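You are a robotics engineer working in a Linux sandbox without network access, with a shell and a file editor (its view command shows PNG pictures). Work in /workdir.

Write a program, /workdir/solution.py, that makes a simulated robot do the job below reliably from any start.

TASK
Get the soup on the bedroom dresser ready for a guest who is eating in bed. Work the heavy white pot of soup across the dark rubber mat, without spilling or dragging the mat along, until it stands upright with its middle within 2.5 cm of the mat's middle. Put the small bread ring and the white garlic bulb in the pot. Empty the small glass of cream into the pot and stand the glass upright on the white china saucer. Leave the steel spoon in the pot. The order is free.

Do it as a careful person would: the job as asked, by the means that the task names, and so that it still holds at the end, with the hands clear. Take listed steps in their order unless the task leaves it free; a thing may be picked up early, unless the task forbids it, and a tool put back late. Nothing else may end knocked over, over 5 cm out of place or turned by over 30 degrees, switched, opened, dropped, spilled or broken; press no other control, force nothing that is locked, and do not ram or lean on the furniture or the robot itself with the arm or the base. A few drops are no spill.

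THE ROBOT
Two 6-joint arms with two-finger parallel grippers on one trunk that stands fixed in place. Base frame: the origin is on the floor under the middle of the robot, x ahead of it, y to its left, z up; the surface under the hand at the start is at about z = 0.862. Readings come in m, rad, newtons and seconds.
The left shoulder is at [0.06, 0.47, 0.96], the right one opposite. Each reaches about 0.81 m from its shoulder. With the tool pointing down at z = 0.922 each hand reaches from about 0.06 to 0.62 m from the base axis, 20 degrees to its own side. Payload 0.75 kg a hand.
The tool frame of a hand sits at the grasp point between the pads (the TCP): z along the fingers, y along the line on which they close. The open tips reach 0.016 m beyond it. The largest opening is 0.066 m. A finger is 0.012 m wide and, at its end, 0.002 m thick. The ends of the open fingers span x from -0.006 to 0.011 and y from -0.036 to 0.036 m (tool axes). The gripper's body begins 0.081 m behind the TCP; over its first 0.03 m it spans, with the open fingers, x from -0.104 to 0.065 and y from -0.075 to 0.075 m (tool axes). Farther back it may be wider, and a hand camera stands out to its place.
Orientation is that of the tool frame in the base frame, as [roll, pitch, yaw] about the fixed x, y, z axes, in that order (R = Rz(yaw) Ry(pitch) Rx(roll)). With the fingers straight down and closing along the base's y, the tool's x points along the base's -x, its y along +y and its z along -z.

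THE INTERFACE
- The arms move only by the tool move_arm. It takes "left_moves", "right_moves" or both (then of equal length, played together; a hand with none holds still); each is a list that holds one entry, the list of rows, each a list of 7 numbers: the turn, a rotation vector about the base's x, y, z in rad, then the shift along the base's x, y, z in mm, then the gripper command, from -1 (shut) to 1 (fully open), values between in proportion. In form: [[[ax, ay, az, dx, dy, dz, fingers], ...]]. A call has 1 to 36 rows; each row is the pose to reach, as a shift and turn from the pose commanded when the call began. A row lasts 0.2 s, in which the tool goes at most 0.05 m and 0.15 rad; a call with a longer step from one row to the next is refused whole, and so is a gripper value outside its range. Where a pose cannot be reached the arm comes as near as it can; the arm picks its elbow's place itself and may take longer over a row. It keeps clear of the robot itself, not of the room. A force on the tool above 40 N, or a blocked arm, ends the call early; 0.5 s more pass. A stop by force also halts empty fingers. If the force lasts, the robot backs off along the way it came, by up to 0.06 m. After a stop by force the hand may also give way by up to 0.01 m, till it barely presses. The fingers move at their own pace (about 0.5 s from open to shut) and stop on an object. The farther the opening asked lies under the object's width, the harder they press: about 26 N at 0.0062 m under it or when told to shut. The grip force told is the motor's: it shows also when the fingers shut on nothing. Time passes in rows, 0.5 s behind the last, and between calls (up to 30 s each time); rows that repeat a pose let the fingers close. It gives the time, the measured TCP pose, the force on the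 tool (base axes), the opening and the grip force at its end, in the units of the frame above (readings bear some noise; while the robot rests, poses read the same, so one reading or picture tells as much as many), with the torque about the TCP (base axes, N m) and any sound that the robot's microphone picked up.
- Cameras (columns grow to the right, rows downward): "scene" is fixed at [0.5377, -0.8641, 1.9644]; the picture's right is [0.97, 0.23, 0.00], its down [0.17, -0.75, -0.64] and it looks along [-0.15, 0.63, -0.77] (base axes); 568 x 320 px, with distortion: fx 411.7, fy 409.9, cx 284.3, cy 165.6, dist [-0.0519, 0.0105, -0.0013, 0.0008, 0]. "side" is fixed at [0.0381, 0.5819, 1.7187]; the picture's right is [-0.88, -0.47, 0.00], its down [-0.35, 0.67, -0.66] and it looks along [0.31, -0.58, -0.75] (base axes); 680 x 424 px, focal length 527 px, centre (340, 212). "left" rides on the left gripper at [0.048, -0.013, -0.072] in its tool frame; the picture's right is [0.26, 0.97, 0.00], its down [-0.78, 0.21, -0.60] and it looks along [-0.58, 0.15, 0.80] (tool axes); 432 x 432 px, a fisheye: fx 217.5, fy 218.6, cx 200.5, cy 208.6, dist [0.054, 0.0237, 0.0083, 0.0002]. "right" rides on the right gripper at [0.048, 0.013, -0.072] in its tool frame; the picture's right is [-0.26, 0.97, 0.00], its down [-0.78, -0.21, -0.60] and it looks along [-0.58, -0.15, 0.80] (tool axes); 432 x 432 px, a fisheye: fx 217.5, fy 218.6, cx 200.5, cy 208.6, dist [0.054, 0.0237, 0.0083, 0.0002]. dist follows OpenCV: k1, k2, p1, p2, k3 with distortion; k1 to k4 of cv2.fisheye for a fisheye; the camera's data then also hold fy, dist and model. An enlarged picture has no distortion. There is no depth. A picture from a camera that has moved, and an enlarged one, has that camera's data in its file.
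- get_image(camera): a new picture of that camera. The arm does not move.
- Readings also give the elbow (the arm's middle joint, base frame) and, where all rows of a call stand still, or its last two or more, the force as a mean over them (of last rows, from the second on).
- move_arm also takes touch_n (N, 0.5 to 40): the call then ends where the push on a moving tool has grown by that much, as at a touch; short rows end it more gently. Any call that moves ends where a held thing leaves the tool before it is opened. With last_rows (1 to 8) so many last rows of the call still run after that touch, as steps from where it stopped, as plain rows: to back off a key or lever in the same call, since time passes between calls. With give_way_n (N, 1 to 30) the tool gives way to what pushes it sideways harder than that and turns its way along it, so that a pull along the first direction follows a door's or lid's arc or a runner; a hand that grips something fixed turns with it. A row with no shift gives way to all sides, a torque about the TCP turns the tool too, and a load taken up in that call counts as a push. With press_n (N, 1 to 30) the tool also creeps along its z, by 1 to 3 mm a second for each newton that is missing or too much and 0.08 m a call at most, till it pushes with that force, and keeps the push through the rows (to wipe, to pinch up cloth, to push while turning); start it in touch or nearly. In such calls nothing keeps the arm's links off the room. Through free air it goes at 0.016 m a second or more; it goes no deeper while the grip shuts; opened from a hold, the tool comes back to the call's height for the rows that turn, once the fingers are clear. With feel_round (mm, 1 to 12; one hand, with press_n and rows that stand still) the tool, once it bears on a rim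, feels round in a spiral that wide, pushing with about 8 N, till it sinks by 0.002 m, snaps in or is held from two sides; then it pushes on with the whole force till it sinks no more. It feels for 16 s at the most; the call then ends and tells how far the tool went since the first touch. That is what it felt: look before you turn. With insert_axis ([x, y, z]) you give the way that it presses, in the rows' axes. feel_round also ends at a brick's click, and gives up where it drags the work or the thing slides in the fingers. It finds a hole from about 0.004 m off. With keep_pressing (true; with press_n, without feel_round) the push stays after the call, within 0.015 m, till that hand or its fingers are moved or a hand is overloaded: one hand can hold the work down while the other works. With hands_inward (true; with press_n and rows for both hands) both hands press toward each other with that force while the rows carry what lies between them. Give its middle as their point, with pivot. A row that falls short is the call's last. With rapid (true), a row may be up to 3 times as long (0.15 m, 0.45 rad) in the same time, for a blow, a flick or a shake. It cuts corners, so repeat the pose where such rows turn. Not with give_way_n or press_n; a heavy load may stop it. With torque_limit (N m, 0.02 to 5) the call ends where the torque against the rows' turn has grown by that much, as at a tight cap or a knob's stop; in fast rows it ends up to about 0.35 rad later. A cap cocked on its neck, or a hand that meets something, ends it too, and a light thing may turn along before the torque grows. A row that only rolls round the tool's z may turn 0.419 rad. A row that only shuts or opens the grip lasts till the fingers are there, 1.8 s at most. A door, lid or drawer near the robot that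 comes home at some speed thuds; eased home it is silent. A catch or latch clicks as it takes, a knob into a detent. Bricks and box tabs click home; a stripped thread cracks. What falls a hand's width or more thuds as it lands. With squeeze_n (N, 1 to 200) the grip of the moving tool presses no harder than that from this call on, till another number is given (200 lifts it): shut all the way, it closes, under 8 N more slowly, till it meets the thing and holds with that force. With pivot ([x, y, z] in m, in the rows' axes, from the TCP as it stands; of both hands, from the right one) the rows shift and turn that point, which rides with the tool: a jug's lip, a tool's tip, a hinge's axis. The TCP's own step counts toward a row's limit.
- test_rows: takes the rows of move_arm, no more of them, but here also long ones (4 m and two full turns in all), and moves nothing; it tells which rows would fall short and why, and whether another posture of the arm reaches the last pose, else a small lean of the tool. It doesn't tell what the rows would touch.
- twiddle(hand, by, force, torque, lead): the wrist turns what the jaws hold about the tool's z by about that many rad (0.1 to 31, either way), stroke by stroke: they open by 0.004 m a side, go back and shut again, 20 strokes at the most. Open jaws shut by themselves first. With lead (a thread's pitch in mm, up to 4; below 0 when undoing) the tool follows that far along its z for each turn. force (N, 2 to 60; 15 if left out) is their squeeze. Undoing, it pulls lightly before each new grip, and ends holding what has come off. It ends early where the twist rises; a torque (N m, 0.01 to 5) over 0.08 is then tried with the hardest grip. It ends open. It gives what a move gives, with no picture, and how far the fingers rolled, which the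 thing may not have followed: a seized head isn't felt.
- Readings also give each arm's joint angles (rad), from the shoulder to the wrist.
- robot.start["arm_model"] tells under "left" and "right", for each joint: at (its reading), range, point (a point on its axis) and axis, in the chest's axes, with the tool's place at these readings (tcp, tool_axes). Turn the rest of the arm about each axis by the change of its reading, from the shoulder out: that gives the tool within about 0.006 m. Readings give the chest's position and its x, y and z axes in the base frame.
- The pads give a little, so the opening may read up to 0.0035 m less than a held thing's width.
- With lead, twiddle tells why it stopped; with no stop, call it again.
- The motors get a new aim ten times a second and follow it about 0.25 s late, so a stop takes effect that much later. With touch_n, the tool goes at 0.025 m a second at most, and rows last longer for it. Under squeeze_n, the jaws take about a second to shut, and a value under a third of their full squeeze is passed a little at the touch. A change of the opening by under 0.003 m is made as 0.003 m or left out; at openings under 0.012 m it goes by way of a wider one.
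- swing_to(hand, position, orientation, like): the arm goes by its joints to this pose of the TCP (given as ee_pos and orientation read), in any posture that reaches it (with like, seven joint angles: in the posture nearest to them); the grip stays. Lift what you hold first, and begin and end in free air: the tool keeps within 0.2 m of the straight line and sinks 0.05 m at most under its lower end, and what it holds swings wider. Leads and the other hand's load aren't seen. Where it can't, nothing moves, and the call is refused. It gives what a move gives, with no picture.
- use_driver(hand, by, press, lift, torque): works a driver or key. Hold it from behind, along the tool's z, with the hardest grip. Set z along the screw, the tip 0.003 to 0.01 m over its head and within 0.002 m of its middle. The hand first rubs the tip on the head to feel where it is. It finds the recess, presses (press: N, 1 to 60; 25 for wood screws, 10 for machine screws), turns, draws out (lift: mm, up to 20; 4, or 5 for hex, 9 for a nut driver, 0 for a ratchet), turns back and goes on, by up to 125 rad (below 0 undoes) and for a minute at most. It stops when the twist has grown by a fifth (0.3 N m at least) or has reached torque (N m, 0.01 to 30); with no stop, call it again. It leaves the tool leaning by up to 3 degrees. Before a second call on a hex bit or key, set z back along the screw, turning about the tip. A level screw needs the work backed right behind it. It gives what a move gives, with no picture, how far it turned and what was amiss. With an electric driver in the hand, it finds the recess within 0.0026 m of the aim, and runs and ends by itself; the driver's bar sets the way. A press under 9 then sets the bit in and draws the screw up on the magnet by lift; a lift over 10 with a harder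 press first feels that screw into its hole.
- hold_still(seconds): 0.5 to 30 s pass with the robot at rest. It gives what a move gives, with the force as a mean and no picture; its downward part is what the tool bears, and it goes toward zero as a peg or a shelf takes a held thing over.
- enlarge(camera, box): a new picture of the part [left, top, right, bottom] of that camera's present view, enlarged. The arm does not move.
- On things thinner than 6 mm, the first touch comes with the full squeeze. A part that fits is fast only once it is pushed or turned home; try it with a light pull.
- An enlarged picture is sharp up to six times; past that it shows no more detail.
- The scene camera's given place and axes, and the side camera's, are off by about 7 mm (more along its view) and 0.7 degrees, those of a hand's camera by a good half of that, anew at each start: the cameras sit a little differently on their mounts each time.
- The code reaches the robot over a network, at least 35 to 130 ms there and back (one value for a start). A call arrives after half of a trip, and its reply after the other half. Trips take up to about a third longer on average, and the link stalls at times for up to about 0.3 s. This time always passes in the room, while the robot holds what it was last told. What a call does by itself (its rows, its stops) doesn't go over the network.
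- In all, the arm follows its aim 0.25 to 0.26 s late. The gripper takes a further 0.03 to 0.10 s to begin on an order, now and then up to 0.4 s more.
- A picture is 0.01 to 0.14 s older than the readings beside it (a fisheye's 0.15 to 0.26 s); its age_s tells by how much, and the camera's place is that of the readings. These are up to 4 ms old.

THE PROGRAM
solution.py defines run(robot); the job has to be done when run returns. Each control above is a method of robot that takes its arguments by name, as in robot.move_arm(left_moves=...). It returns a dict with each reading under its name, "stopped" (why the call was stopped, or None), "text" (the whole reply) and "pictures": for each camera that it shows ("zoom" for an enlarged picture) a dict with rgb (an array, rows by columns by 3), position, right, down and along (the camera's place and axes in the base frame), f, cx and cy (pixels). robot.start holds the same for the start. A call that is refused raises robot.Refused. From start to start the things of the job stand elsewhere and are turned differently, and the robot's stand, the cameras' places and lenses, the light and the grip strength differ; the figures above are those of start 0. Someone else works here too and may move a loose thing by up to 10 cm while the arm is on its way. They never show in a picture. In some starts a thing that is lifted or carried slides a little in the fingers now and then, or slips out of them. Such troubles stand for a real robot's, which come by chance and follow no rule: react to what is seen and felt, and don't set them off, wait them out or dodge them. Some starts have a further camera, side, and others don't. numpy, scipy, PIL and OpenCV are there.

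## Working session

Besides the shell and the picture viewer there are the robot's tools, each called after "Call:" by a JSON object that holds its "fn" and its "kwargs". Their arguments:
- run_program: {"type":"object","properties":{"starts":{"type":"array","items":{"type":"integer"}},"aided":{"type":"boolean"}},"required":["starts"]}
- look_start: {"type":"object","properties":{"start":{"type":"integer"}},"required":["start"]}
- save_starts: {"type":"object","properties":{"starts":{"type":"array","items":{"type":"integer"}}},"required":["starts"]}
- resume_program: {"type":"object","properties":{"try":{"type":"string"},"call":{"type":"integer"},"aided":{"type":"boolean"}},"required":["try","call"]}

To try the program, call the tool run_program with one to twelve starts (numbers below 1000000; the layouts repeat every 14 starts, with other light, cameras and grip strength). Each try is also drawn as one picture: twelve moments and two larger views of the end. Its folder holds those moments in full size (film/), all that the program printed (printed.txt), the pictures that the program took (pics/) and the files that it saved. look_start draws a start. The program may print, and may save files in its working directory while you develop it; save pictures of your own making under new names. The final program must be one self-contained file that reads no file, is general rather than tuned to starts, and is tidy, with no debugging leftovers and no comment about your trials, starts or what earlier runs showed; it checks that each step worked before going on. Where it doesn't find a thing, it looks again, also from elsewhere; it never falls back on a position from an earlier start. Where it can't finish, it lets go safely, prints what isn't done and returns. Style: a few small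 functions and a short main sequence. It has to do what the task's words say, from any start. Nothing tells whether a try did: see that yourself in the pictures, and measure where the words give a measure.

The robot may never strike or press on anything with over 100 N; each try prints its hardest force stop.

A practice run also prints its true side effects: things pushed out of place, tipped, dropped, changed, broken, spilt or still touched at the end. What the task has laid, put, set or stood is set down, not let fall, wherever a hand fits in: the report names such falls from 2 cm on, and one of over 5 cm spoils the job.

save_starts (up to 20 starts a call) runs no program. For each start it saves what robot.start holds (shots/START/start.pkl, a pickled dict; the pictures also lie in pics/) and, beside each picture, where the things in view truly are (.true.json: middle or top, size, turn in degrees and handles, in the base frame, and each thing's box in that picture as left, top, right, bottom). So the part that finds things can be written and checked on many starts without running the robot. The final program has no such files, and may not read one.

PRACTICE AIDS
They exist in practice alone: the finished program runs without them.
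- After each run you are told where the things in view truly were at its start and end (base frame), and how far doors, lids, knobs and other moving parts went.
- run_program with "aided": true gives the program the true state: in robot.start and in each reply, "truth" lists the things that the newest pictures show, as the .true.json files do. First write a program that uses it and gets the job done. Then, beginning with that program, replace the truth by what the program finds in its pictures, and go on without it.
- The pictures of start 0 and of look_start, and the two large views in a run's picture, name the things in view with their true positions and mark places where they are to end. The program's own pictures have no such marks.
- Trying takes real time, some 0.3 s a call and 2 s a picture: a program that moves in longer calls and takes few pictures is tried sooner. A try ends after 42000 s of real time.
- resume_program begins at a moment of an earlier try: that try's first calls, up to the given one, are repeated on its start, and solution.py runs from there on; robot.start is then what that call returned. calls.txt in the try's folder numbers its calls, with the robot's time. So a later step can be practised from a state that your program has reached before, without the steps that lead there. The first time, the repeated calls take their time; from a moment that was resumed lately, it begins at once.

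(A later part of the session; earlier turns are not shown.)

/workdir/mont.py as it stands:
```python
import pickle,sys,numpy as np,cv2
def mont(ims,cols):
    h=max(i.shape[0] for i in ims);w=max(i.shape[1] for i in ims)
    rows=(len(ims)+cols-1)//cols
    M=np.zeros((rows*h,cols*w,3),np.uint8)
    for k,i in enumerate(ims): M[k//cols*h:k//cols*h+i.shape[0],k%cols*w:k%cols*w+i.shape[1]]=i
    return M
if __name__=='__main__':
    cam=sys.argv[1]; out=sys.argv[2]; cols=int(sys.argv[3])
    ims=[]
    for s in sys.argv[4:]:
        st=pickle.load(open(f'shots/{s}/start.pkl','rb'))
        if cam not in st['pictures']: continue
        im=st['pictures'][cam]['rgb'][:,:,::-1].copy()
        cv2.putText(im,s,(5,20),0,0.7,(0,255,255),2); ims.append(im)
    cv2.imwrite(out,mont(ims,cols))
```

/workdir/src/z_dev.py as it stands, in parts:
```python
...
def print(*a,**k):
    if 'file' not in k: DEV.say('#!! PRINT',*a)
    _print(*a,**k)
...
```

Call:
{"fn": "run_program", "kwargs": {"starts": [77,78,79,80,81,82,83]}}

```text
start 77: the program ran to its end; ended at 466 s after 317 calls; force stops 0; side effects: none; picture: runs/049_start77/film.png
truly, at the start (base frame, m): small enamel pot middle [0.42, -0.02, 0.908], turned 0.0 degrees; bar mat middle [0.42, -0.1, 0.864], turned -90.0 degrees; hard bread ring middle [0.311, -0.324, 0.867], turned 123.0 degrees; small pot top [0.42, -0.02, 0.87], turned 0.0 degrees; garlic middle [0.426, -0.359, 0.882], turned 5.0 degrees; small glass middle [0.323, 0.168, 0.89], turned 120.0 degrees; saucer top [0.51, 0.15, 0.866], turned -90.0 degrees; soup spoon middle [0.591, -0.117, 0.866], turned -90.0 degrees; humidifier dial middle [0.375, 0.37, 0.906], turned to 0.0 degrees (shut 0.0, open 90.0); lid middle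 [0.6, 0.5, 1.055], turned -90.0 degrees; air humidifier middle [0.494, 0.35, 1.009], turned -90.0 degrees; bottle of soft water middle [0.6, 0.5, 0.961], turned -90.0 degrees; radio volume knob middle [0.599, -0.349, 1.445], turned to 0.0 degrees (shut 0.0, open 270.0); battery charger middle [0.525, -0.35, 0.877], turned -90.0 degrees; battery charger left spring contact middle [0.566, -0.331, 0.888], slid to -0.0 (shut 0.0, open 0.004); radio tuning knob middle [0.599, -0.389, 1.445], turned to 0.0 degrees (shut 0.0, open 270.0)
truly, at the end (base frame, m): small enamel pot middle [0.419, -0.103, 0.908], turned 0.0 degrees; bar mat middle [0.421, -0.103, 0.864], turned -90.0 degrees; hard bread ring middle [0.403, -0.123, 0.891], turned 140.0 degrees; small pot top [0.419, -0.103, 0.87], turned 0.0 degrees; garlic middle [0.427, -0.063, 0.89], turned 65.0 degrees; small glass middle [0.51, 0.154, 0.894], turned 153.0 degrees; saucer top [0.51, 0.15, 0.866], turned -90.0 degrees; soup spoon middle [0.406, -0.11, 0.916], turned -77.0 degrees; humidifier dial middle [0.375, 0.37, 0.906], turned to 0.0 degrees (shut 0.0, open 90.0); air humidifier middle [0.494, 0.35, 1.009], turned -90.0 degrees; lid middle [0.6, 0.5, 1.055], turned -90.0 degrees; battery charger middle [0.525, -0.35, 0.877], turned -90.0 degrees; battery charger middle spring contact middle [0.566, -0.35, 0.888], slid to -0.0 (shut 0.0, open 0.004); battery charger right spring contact middle [0.566, -0.369, 0.888], slid to -0.0 (shut 0.0, open 0.004); battery charger left spring contact middle [0.566, -0.331, 0.888], slid to -0.0 (shut 0.0, open 0.004); radio volume knob middle [0.599, -0.349, 1.445], turned to 0.0 degrees (shut 0.0, open 270.0)
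truly, parts that move: humidifier dial turns from 0 (shut) to 90 (open) degrees: 0 at the start, 0 to 0 on the way, 0 at the end; radio volume knob turns from 0 (shut) to 270 (open) degrees: 0 at the start, 0 to 0 on the way, 0 at the end; battery charger left spring contact slides from 0 (shut) to 4 (open) mm: -0 at the start, -0 to -0 on the way, -0 at the end; radio tuning knob turns from 0 (shut) to 270 (open) degrees: 0 at the start, 0 to 0 on the way, 0 at the end; battery charger middle spring contact slides from 0 (shut) to 4 (open) mm: -0 at the start, -0 to -0 on the way, -0 at the end; battery charger right spring contact slides from 0 (shut) to 4 (open) mm: -0 at the start, -0 to -0 on the way, -0 at the end; left dresser top drawer slides from 0 (shut) to 300 (open) mm: 0 at the start, 0 to 0 on the way, 0 at the end; right dresser top drawer slides from 0 (shut) to 300 (open) mm: 0 at the start, 0 to 0 on the way, 0 at the end
add_ring: the bread ring is no longer in its place
add_spoon: the right hand was stopped in row 7 (right hand): the held thing left the tool; the commanded pose is now the measured one

start 78: the program ran to its end; ended at 418 s after 274 calls; force stops 0; side effects: none; picture: runs/049_start78/film.png
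truly, at the start (base frame, m): small enamel pot middle [0.42, -0.02, 0.908], turned 0.0 degrees; bar mat middle [0.42, -0.1, 0.864], turned -90.0 degrees; hard bread ring middle [0.37, -0.339, 0.867], turned 24.0 degrees; small pot top [0.42, -0.02, 0.87], turned 0.0 degrees; garlic middle [0.409, -0.418, 0.882], turned 39.0 degrees; small glass middle [0.391, 0.146, 0.89], turned -146.0 degrees; saucer top [0.648, 0.147, 0.866], turned -104.0 degrees; soup spoon middle [0.591, -0.117, 0.866], turned -90.0 degrees; humidifier dial middle [0.375, 0.37, 0.906], turned to 0.0 degrees (shut 0.0, open 90.0); lid middle [0.6, 0.5, 1.055], turned -90.0 degrees; air humidifier middle [0.494, 0.35, 1.009], turned -90.0 degrees; bottle of soft water middle [0.6, 0.5, 0.961], turned -90.0 degrees; home preserves book middle [0.628, 0.422, 1.496], turned -90.0 degrees; winter garden book middle [0.627, 0.489, 1.502], turned -90.0 degrees
truly, at the end (base frame, m): small enamel pot middle [0.424, -0.097, 0.908], turned -1.0 degrees; bar mat middle [0.42, -0.101, 0.864], turned -90.0 degrees; hard bread ring middle [0.412, -0.134, 0.89], turned 103.0 degrees; small pot top [0.424, -0.097, 0.87], turned -1.0 degrees; garlic middle [0.421, -0.068, 0.89], turned 105.0 degrees; small glass middle [0.636, 0.149, 0.894], turned -112.0 degrees; saucer top [0.648, 0.147, 0.866], turned -104.0 degrees; soup spoon middle [0.408, -0.108, 0.918], turned -77.0 degrees; humidifier dial middle [0.375, 0.37, 0.906], turned to 0.0 degrees (shut 0.0, open 90.0); air humidifier middle [0.494, 0.35, 1.009], turned -90.0 degrees; battery charger middle [0.525, -0.35, 0.877], turned -90.0 degrees; radio volume knob middle [0.599, -0.349, 1.445], turned to 0.0 degrees (shut 0.0, open 270.0); radio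 tuning knob middle [0.599, -0.389, 1.445], turned to 0.0 degrees (shut 0.0, open 270.0)
truly, parts that move: humidifier dial turns from 0 (shut) to 90 (open) degrees: 0 at the start, 0 to 0 on the way, 0 at the end; radio volume knob turns from 0 (shut) to 270 (open) degrees: 0 at the start, 0 to 0 on the way, 0 at the end; battery charger left spring contact slides from 0 (shut) to 4 (open) mm: -0 at the start, -0 to -0 on the way, -0 at the end; battery charger middle spring contact slides from 0 (shut) to 4 (open) mm: -0 at the start, -0 to -0 on the way, -0 at the end; battery charger right spring contact slides from 0 (shut) to 4 (open) mm: -0 at the start, -0 to -0 on the way, -0 at the end; radio tuning knob turns from 0 (shut) to 270 (open) degrees: 0 at the start, 0 to 0 on the way, 0 at the end; left dresser top drawer slides from 0 (shut) to 300 (open) mm: 0 at the start, 0 to 0 on the way, 0 at the end; right dresser top drawer slides from 0 (shut) to 300 (open) mm: 0 at the start, 0 to 0 on the way, 0 at the end

start 79: the program ran to its end; ended at 417 s after 287 calls; force stops 0; side effects: none; picture: runs/049_start79/film.png
truly, at the start (base frame, m): small enamel pot middle [0.42, 0.03, 0.908], turned 0.0 degrees; bar mat middle [0.42, -0.05, 0.864], turned -90.0 degrees; hard bread ring middle [0.295, -0.398, 0.867], turned 98.0 degrees; small pot top [0.42, 0.03, 0.87], turned 0.0 degrees; garlic middle [0.426, -0.309, 0.882], turned -172.0 degrees; small glass middle [0.394, 0.255, 0.89], turned 103.0 degrees; saucer top [0.565, 0.203, 0.866], turned -168.0 degrees; soup spoon middle [0.591, -0.067, 0.866], turned -90.0 degrees; humidifier dial middle [0.375, 0.42, 0.906], turned to 0.0 degrees (shut 0.0, open 90.0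); air humidifier middle [0.494, 0.4, 1.009], turned -90.0 degrees; lid middle [0.6, 0.55, 1.055], turned -90.0 degrees; desk fan vanes middle [0.531, -0.71, 1.082], turned to 0.0 degrees (shut 0.0, open 180.0); phone charging pad middle [0.528, -0.5, 0.867], turned -90.0 degrees; bottle of soft water middle [0.6, 0.55, 0.961], turned -90.0 degrees; battery charger middle [0.525, -0.3, 0.877], turned -90.0 degrees; desk fan speed dial middle [0.515, -0.71, 0.909], turned to 0.0 degrees (shut 0.0, open 120.0)
truly, at the end (base frame, m): small enamel pot middle [0.42, -0.048, 0.908], turned 0.0 degrees; bar mat middle [0.42, -0.05, 0.864], turned -90.0 degrees; hard bread ring middle [0.43, -0.096, 0.891], turned 164.0 degrees; small pot top [0.42, -0.048, 0.87], turned 0.0 degrees; garlic middle [0.42, -0.016, 0.89], turned -108.0 degrees; small glass middle [0.564, 0.204, 0.894], turned 111.0 degrees; saucer top [0.565, 0.203, 0.866], turned -168.0 degrees; soup spoon middle [0.403, -0.058, 0.918], turned -73.0 degrees; humidifier dial middle [0.375, 0.42, 0.906], turned to 0.0 degrees (shut 0.0, open 90.0); air humidifier middle [0.494, 0.4, 1.009], turned -90.0 degrees; battery charger middle [0.525, -0.3, 0.877], turned -90.0 degrees; lid middle [0.6, 0.55, 1.055], turned -90.0 degrees; radio tuning knob middle [0.599, -0.339, 1.445], turned to 0.0 degrees (shut 0.0, open 270.0); radio volume knob middle [0.599, -0.299, 1.445], turned to 0.0 degrees (shut 0.0, open 270.0)
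truly, parts that move: humidifier dial turns from 0 (shut) to 90 (open) degrees: 0 at the start, 0 to 0 on the way, 0 at the end; desk fan vanes turns from 0 (shut) to 180 (open) degrees: 0 at the start, 0 to 0 on the way, 0 at the end; desk fan speed dial turns from 0 (shut) to 120 (open) degrees: 0 at the start, 0 to 0 on the way, 0 at the end; radio volume knob turns from 0 (shut) to 270 (open) degrees: 0 at the start, 0 to 0 on the way, 0 at the end; battery charger left spring contact slides from 0 (shut) to 4 (open) mm: -0 at the start, -0 to -0 on the way, -0 at the end; battery charger middle spring contact slides from 0 (shut) to 4 (open) mm: -0 at the start, -0 to -0 on the way, -0 at the end; battery charger right spring contact slides from 0 (shut) to 4 (open) mm: -0 at the start, -0 to -0 on the way, -0 at the end; radio tuning knob turns from 0 (shut) to 270 (open) degrees: 0 at the start, 0 to 0 on the way, 0 at the end

start 80: the program ran to its end; ended at 406 s after 266 calls; force stops 0; side effects: none; picture: runs/049_start80/film.png
truly, at the start (base frame, m): small enamel pot middle [0.42, 0.03, 0.908], turned 0.0 degrees; bar mat middle [0.42, -0.05, 0.864], turned -90.0 degrees; hard bread ring middle [0.31, -0.275, 0.867], turned 87.0 degrees; small pot top [0.42, 0.03, 0.87], turned 0.0 degrees; garlic middle [0.368, -0.403, 0.882], turned -133.0 degrees; small glass middle [0.358, 0.214, 0.89], turned -33.0 degrees; saucer top [0.587, 0.202, 0.866], turned 179.0 degrees; soup spoon middle [0.591, -0.067, 0.866], turned -90.0 degrees; humidifier dial middle [0.375, 0.42, 0.906], turned to 0.0 degrees (shut 0.0, open 90.0); air humidifier middle [0.494, 0.4, 1.009], turned -90.0 degrees; lid middle [0.6, 0.55, 1.055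], turned -90.0 degrees; desk fan vanes middle [0.531, -0.71, 1.082], turned to 0.0 degrees (shut 0.0, open 180.0); phone charging pad middle [0.528, -0.5, 0.867], turned -90.0 degrees; bottle of soft water middle [0.6, 0.55, 0.961], turned -90.0 degrees; battery charger middle [0.525, -0.3, 0.877], turned -90.0 degrees; battery charger right spring contact middle [0.566, -0.319, 0.888], slid to -0.0 (shut 0.0, open 0.004)
truly, at the end (base frame, m): small enamel pot middle [0.417, -0.049, 0.908], turned 3.0 degrees; bar mat middle [0.42, -0.051, 0.864], turned -90.0 degrees; hard bread ring middle [0.411, -0.097, 0.891], turned 157.0 degrees; small pot top [0.417, -0.049, 0.87], turned 3.0 degrees; garlic middle [0.42, -0.03, 0.89], turned -71.0 degrees; small glass middle [0.586, 0.201, 0.894], turned -7.0 degrees; saucer top [0.587, 0.202, 0.866], turned 179.0 degrees; soup spoon middle [0.4, -0.062, 0.918], turned -72.0 degrees; humidifier dial middle [0.375, 0.42, 0.906], turned to 0.0 degrees (shut 0.0, open 90.0); air humidifier middle [0.494, 0.4, 1.009], turned -90.0 degrees; battery charger middle [0.525, -0.3, 0.877], turned -90.0 degrees; lid middle [0.6, 0.55, 1.055], turned -90.0 degrees; radio tuning knob middle [0.599, -0.339, 1.445], turned to 0.0 degrees (shut 0.0, open 270.0); battery charger right spring contact middle [0.566, -0.319, 0.888], slid to -0.0 (shut 0.0, open 0.004); radio volume knob middle [0.599, -0.299, 1.445], turned to 0.0 degrees (shut 0.0, open 270.0); battery charger left spring contact middle [0.566, -0.281, 0.888], slid to -0.0 (shut 0.0, open 0.004)
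truly, parts that move: humidifier dial turns from 0 (shut) to 90 (open) degrees: 0 at the start, 0 to 0 on the way, 0 at the end; desk fan vanes turns from 0 (shut) to 180 (open) degrees: 0 at the start, 0 to 0 on the way, 0 at the end; battery charger right spring contact slides from 0 (shut) to 4 (open) mm: -0 at the start, -0 to -0 on the way, -0 at the end; battery charger left spring contact slides from 0 (shut) to 4 (open) mm: -0 at the start, -0 to -0 on the way, -0 at the end; battery charger middle spring contact slides from 0 (shut) to 4 (open) mm: -0 at the start, -0 to -0 on the way, -0 at the end; radio tuning knob turns from 0 (shut) to 270 (open) degrees: 0 at the start, 0 to 0 on the way, 0 at the end; left dresser top drawer slides from 0 (shut) to 300 (open) mm: 0 at the start, 0 to 0 on the way, 0 at the end; radio volume knob turns from 0 (shut) to 270 (open) degrees: 0 at the start, 0 to 0 on the way, 0 at the end

start 81: the program ran to its end; ended at 462 s after 326 calls; force stops 0; side effects: none; picture: runs/049_start81/film.png
truly, at the start (base frame, m): small enamel pot middle [0.42, 0.03, 0.908], turned 0.0 degrees; bar mat middle [0.42, -0.05, 0.864], turned -90.0 degrees; hard bread ring middle [0.406, -0.312, 0.867], turned -25.0 degrees; small pot top [0.42, 0.03, 0.87], turned 0.0 degrees; garlic middle [0.402, -0.408, 0.882], turned 171.0 degrees; small glass middle [0.354, 0.254, 0.89], turned 137.0 degrees; saucer top [0.546, 0.191, 0.866], turned 87.0 degrees; soup spoon middle [0.591, -0.068, 0.866], turned -90.0 degrees; humidifier dial middle [0.375, 0.42, 0.906], turned to 0.0 degrees (shut 0.0, open 90.0); air humidifier middle [0.494, 0.4, 1.009], turned -90.0 degrees; lid middle [0.6, 0.55, 1.055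], turned -90.0 degrees; bottle of soft water middle [0.6, 0.55, 0.961], turned -90.0 degrees; home preserves book middle [0.628, 0.472, 1.496], turned -90.0 degrees; short stories book middle [0.616, 0.407, 1.502], turned -90.0 degrees; city walks book middle [0.623, 0.436, 1.501], turned -90.0 degrees
truly, at the end (base frame, m): small enamel pot middle [0.418, -0.048, 0.908], turned 0.0 degrees; bar mat middle [0.42, -0.051, 0.864], turned -90.0 degrees; hard bread ring middle [0.407, -0.091, 0.891], turned -14.0 degrees; small pot top [0.418, -0.048, 0.87], turned 0.0 degrees; garlic middle [0.421, -0.023, 0.89], turned -113.0 degrees; small glass middle [0.549, 0.193, 0.894], turned 136.0 degrees; saucer top [0.546, 0.191, 0.866], turned 87.0 degrees; soup spoon middle [0.406, -0.057, 0.916], turned -75.0 degrees; humidifier dial middle [0.375, 0.42, 0.906], turned to 0.0 degrees (shut 0.0, open 90.0); air humidifier middle [0.494, 0.4, 1.009], turned -90.0 degrees; battery charger middle [0.525, -0.3, 0.877], turned -90.0 degrees; lid middle [0.6, 0.55, 1.055], turned -90.0 degrees; radio tuning knob middle [0.599, -0.339, 1.445], turned to 0.0 degrees (shut 0.0, open 270.0); radio volume knob middle [0.599, -0.299, 1.445], turned to 0.0 degrees (shut 0.0, open 270.0)
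truly, parts that move: humidifier dial turns from 0 (shut) to 90 (open) degrees: 0 at the start, 0 to 0 on the way, 0 at the end; battery charger left spring contact slides from 0 (shut) to 4 (open) mm: -0 at the start, -0 to -0 on the way, -0 at the end; battery charger middle spring contact slides from 0 (shut) to 4 (open) mm: -0 at the start, -0 to -0 on the way, -0 at the end; battery charger right spring contact slides from 0 (shut) to 4 (open) mm: -0 at the start, -0 to -0 on the way, -0 at the end; left dresser top drawer slides from 0 (shut) to 300 (open) mm: 0 at the start, 0 to 0 on the way, 0 at the end; right dresser top drawer slides from 0 (shut) to 300 (open) mm: 0 at the start, 0 to 0 on the way, 0 at the end; radio tuning knob turns from 0 (shut) to 270 (open) degrees: 0 at the start, 0 to 0 on the way, 0 at the end; radio volume knob turns from 0 (shut) to 270 (open) degrees: 0 at the start, 0 to 0 on the way, 0 at the end
add_ring: the bread ring is not in the fingers

start 82: the program ran to its end; ended at 424 s after 295 calls; force stops 0; side effects: none; picture: runs/049_start82/film.png
truly, at the start (base frame, m): small enamel pot middle [0.42, 0.03, 0.908], turned 0.0 degrees; bar mat middle [0.42, -0.05, 0.864], turned -90.0 degrees; hard bread ring middle [0.319, -0.244, 0.867], turned -33.0 degrees; small pot top [0.42, 0.03, 0.87], turned 0.0 degrees; garlic middle [0.42, -0.247, 0.882], turned -156.0 degrees; small glass middle [0.319, 0.179, 0.89], turned 42.0 degrees; saucer top [0.558, 0.205, 0.866], turned -10.0 degrees; soup spoon middle [0.591, -0.067, 0.866], turned -90.0 degrees; humidifier dial middle [0.375, 0.42, 0.906], turned to 0.0 degrees (shut 0.0, open 90.0); air humidifier middle [0.494, 0.4, 1.009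], turned -90.0 degrees; lid middle [0.6, 0.55, 1.055], turned -90.0 degrees; desk fan vanes middle [0.531, -0.71, 1.082], turned to 0.0 degrees (shut 0.0, open 180.0); phone charging pad middle [0.528, -0.5, 0.867], turned -90.0 degrees; bottle of soft water middle [0.6, 0.55, 0.961], turned -90.0 degrees; battery charger middle [0.525, -0.3, 0.877], turned -90.0 degrees; desk fan speed dial middle [0.515, -0.71, 0.909], turned to 0.0 degrees (shut 0.0, open 120.0)
truly, at the end (base frame, m): small enamel pot middle [0.419, -0.049, 0.908], turned 0.0 degrees; bar mat middle [0.42, -0.051, 0.864], turned -90.0 degrees; hard bread ring middle [0.411, -0.097, 0.891], turned -6.0 degrees; small pot top [0.419, -0.049, 0.87], turned 0.0 degrees; garlic middle [0.42, -0.024, 0.89], turned -101.0 degrees; small glass middle [0.558, 0.206, 0.894], turned 83.0 degrees; saucer top [0.558, 0.205, 0.866], turned -10.0 degrees; soup spoon middle [0.407, -0.06, 0.916], turned -75.0 degrees; humidifier dial middle [0.375, 0.42, 0.906], turned to 0.0 degrees (shut 0.0, open 90.0); air humidifier middle [0.494, 0.4, 1.009], turned -90.0 degrees; battery charger middle [0.525, -0.3, 0.877], turned -90.0 degrees; lid middle [0.6, 0.55, 1.055], turned -90.0 degrees; battery charger right spring contact middle [0.566, -0.319, 0.888], slid to -0.0 (shut 0.0, open 0.004); battery charger middle spring contact middle [0.566, -0.3, 0.888], slid to -0.0 (shut 0.0, open 0.004); radio tuning knob middle [0.599, -0.339, 1.445], turned to 0.0 degrees (shut 0.0, open 270.0); radio volume knob middle [0.599, -0.299, 1.445], turned to 0.0 degrees (shut 0.0, open 270.0)
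truly, parts that move: humidifier dial turns from 0 (shut) to 90 (open) degrees: 0 at the start, 0 to 0 on the way, 0 at the end; desk fan vanes turns from 0 (shut) to 180 (open) degrees: 0 at the start, 0 to 0 on the way, 0 at the end; desk fan speed dial turns from 0 (shut) to 120 (open) degrees: 0 at the start, 0 to 0 on the way, 0 at the end; radio volume knob turns from 0 (shut) to 270 (open) degrees: 0 at the start, 0 to 0 on the way, 0 at the end; battery charger left spring contact slides from 0 (shut) to 4 (open) mm: -0 at the start, -0 to -0 on the way, -0 at the end; battery charger middle spring contact slides from 0 (shut) to 4 (open) mm: -0 at the start, -0 to -0 on the way, -0 at the end; battery charger right spring contact slides from 0 (shut) to 4 (open) mm: -0 at the start, -0 to -0 on the way, -0 at the end; radio tuning knob turns from 0 (shut) to 270 (open) degrees: 0 at the start, 0 to 0 on the way, 0 at the end
add_ring: the bread ring is no longer in its place

start 83: the program ran to its end; ended at 384 s after 255 calls; force stops 0; side effects: none; picture: runs/049_start83/film.png
truly, at the start (base frame, m): small enamel pot middle [0.42, 0.03, 0.908], turned 0.0 degrees; bar mat middle [0.42, -0.05, 0.864], turned -90.0 degrees; hard bread ring middle [0.36, -0.271, 0.867], turned -157.0 degrees; small pot top [0.42, 0.03, 0.87], turned 0.0 degrees; garlic middle [0.404, -0.356, 0.882], turned 152.0 degrees; small glass middle [0.338, 0.162, 0.89], turned -65.0 degrees; saucer top [0.478, 0.2, 0.866], turned -1.0 degrees; soup spoon middle [0.591, -0.067, 0.866], turned -90.0 degrees; humidifier dial middle [0.375, 0.42, 0.906], turned to 0.0 degrees (shut 0.0, open 90.0); air humidifier middle [0.494, 0.4, 1.009], turned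 -90.0 degrees; lid middle [0.6, 0.55, 1.055], turned -90.0 degrees; desk fan vanes middle [0.531, -0.71, 1.082], turned to 0.0 degrees (shut 0.0, open 180.0); phone charging pad middle [0.528, -0.5, 0.867], turned -90.0 degrees; bottle of soft water middle [0.6, 0.55, 0.961], turned -90.0 degrees; battery charger middle [0.525, -0.3, 0.877], turned -90.0 degrees; desk fan speed dial middle [0.515, -0.71, 0.909], turned to 0.0 degrees (shut 0.0, open 120.0)
truly, at the end (base frame, m): small enamel pot middle [0.416, -0.049, 0.908], turned 1.0 degrees; bar mat middle [0.419, -0.051, 0.864], turned -90.0 degrees; hard bread ring middle [0.405, -0.087, 0.89], turned -122.0 degrees; garlic middle [0.421, -0.022, 0.89], turned -140.0 degrees; small glass middle [0.473, 0.204, 0.894], turned -31.0 degrees; saucer top [0.478, 0.2, 0.866], turned -1.0 degrees; soup spoon middle [0.404, -0.06, 0.917], turned -76.0 degrees; humidifier dial middle [0.375, 0.42, 0.906], turned to 0.0 degrees (shut 0.0, open 90.0); air humidifier middle [0.494, 0.4, 1.009], turned -90.0 degrees; battery charger middle [0.525, -0.3, 0.877], turned -90.0 degrees; saucer middle [0.478, 0.2, 0.872], turned -1.0 degrees; battery charger right spring contact middle [0.566, -0.319, 0.888], slid to -0.0 (shut 0.0, open 0.004); battery charger middle spring contact middle [0.566, -0.3, 0.888], slid to -0.0 (shut 0.0, open 0.004); lid middle [0.6, 0.55, 1.055], turned -90.0 degrees; battery charger left spring contact middle [0.566, -0.281, 0.888], slid to -0.0 (shut 0.0, open 0.004); radio tuning knob middle [0.599, -0.339, 1.445], turned to 0.0 degrees (shut 0.0, open 270.0)
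truly, parts that move: humidifier dial turns from 0 (shut) to 90 (open) degrees: 0 at the start, 0 to 0 on the way, 0 at the end; desk fan vanes turns from 0 (shut) to 180 (open) degrees: 0 at the start, 0 to 0 on the way, 0 at the end; desk fan speed dial turns from 0 (shut) to 120 (open) degrees: 0 at the start, 0 to 0 on the way, 0 at the end; battery charger left spring contact slides from 0 (shut) to 4 (open) mm: -0 at the start, -0 to -0 on the way, -0 at the end; battery charger middle spring contact slides from 0 (shut) to 4 (open) mm: -0 at the start, -0 to -0 on the way, -0 at the end; battery charger right spring contact slides from 0 (shut) to 4 (open) mm: -0 at the start, -0 to -0 on the way, -0 at the end; left dresser top drawer slides from 0 (shut) to 300 (open) mm: 0 at the start, 0 to 0 on the way, 0 at the end; radio volume knob turns from 0 (shut) to 270 (open) degrees: 0 at the start, 0 to 0 on the way, 0 at the end
```

```bash
cd /workdir && cat > fin.py <<'EOF'
import glob,cv2,numpy as np
from mont import mont
a=[];b=[]
for d in sorted(glob.glob('runs/04[89]_*')):
    f=sorted(glob.glob(d+'/pics/*_left.png'))[-1]
    im=cv2.resize(cv2.imread(f)[20:260,90:330],(300,300),interpolation=cv2.INTER_CUBIC); cv2.putText(im,d[-2:],(3,18),0,.7,(0,255,255),2); a.append(im)
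    f=sorted(glob.glob(d+'/film/*.png'))[-1]
    im=cv2.imread(f); h,w=im.shape[:2]; im=cv2.resize(im,(440,int(440*h/w)),interpolation=cv2.INTER_AREA); cv2.putText(im,d[-2:],(3,18),0,.7,(0,255,255),2); b.append(im)
cv2.imwrite('view/fin_a.png',mont(a,5)); cv2.imwrite('view/fin_b.png',mont(b,4)); print(h,w)
EOF
python3 fin.py; cmp solution.py final_v5.py && cmp solution.py runs/049_start83/solution.py && echo same
```

```text
400 640
same
```

View /workdir/view/fin_a.png

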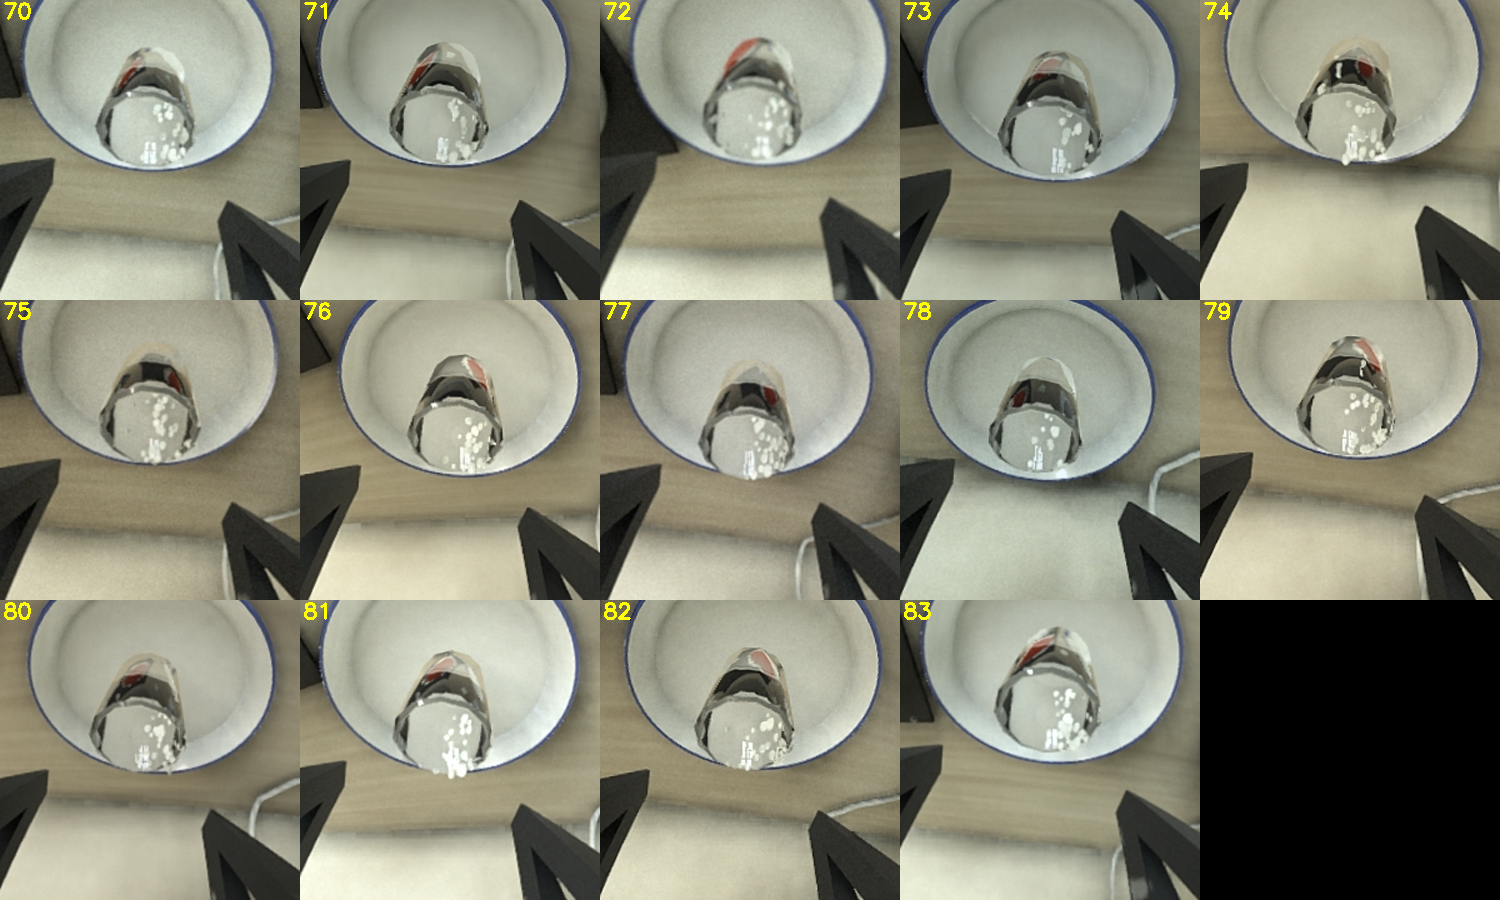

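View /workdir/view/fin_b.png

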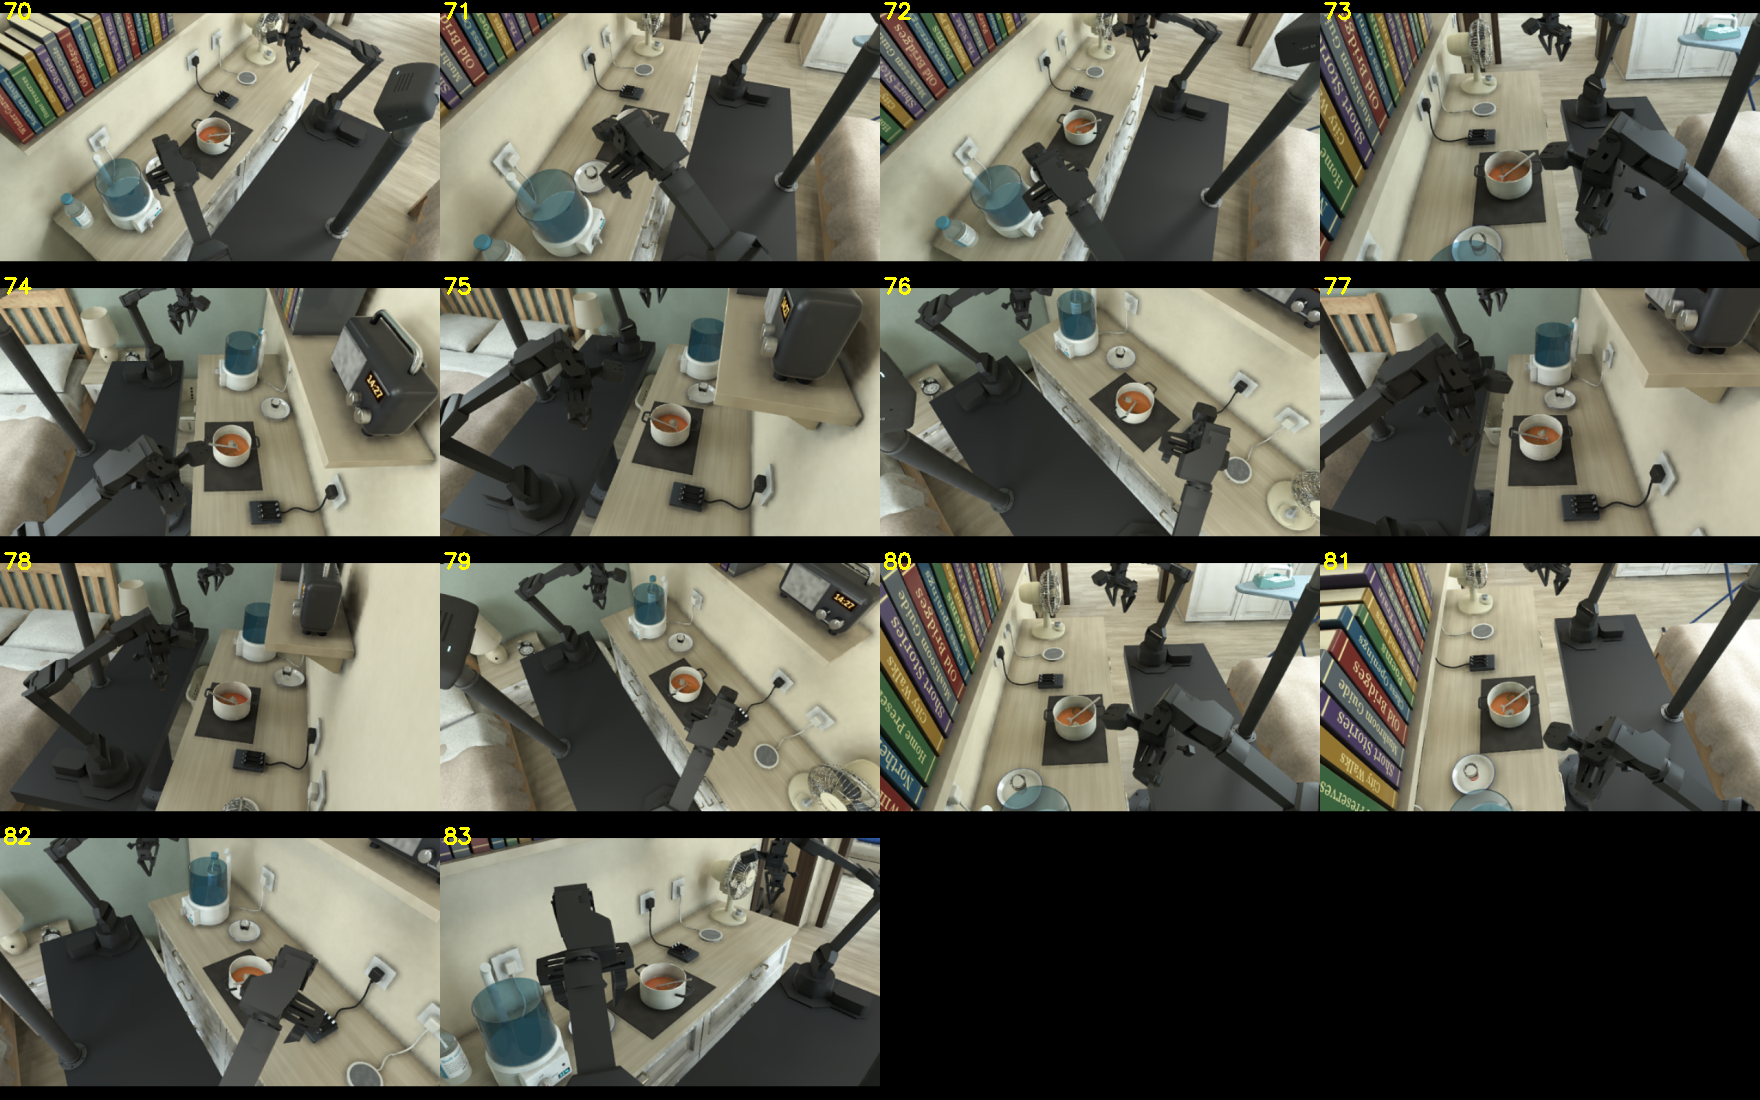

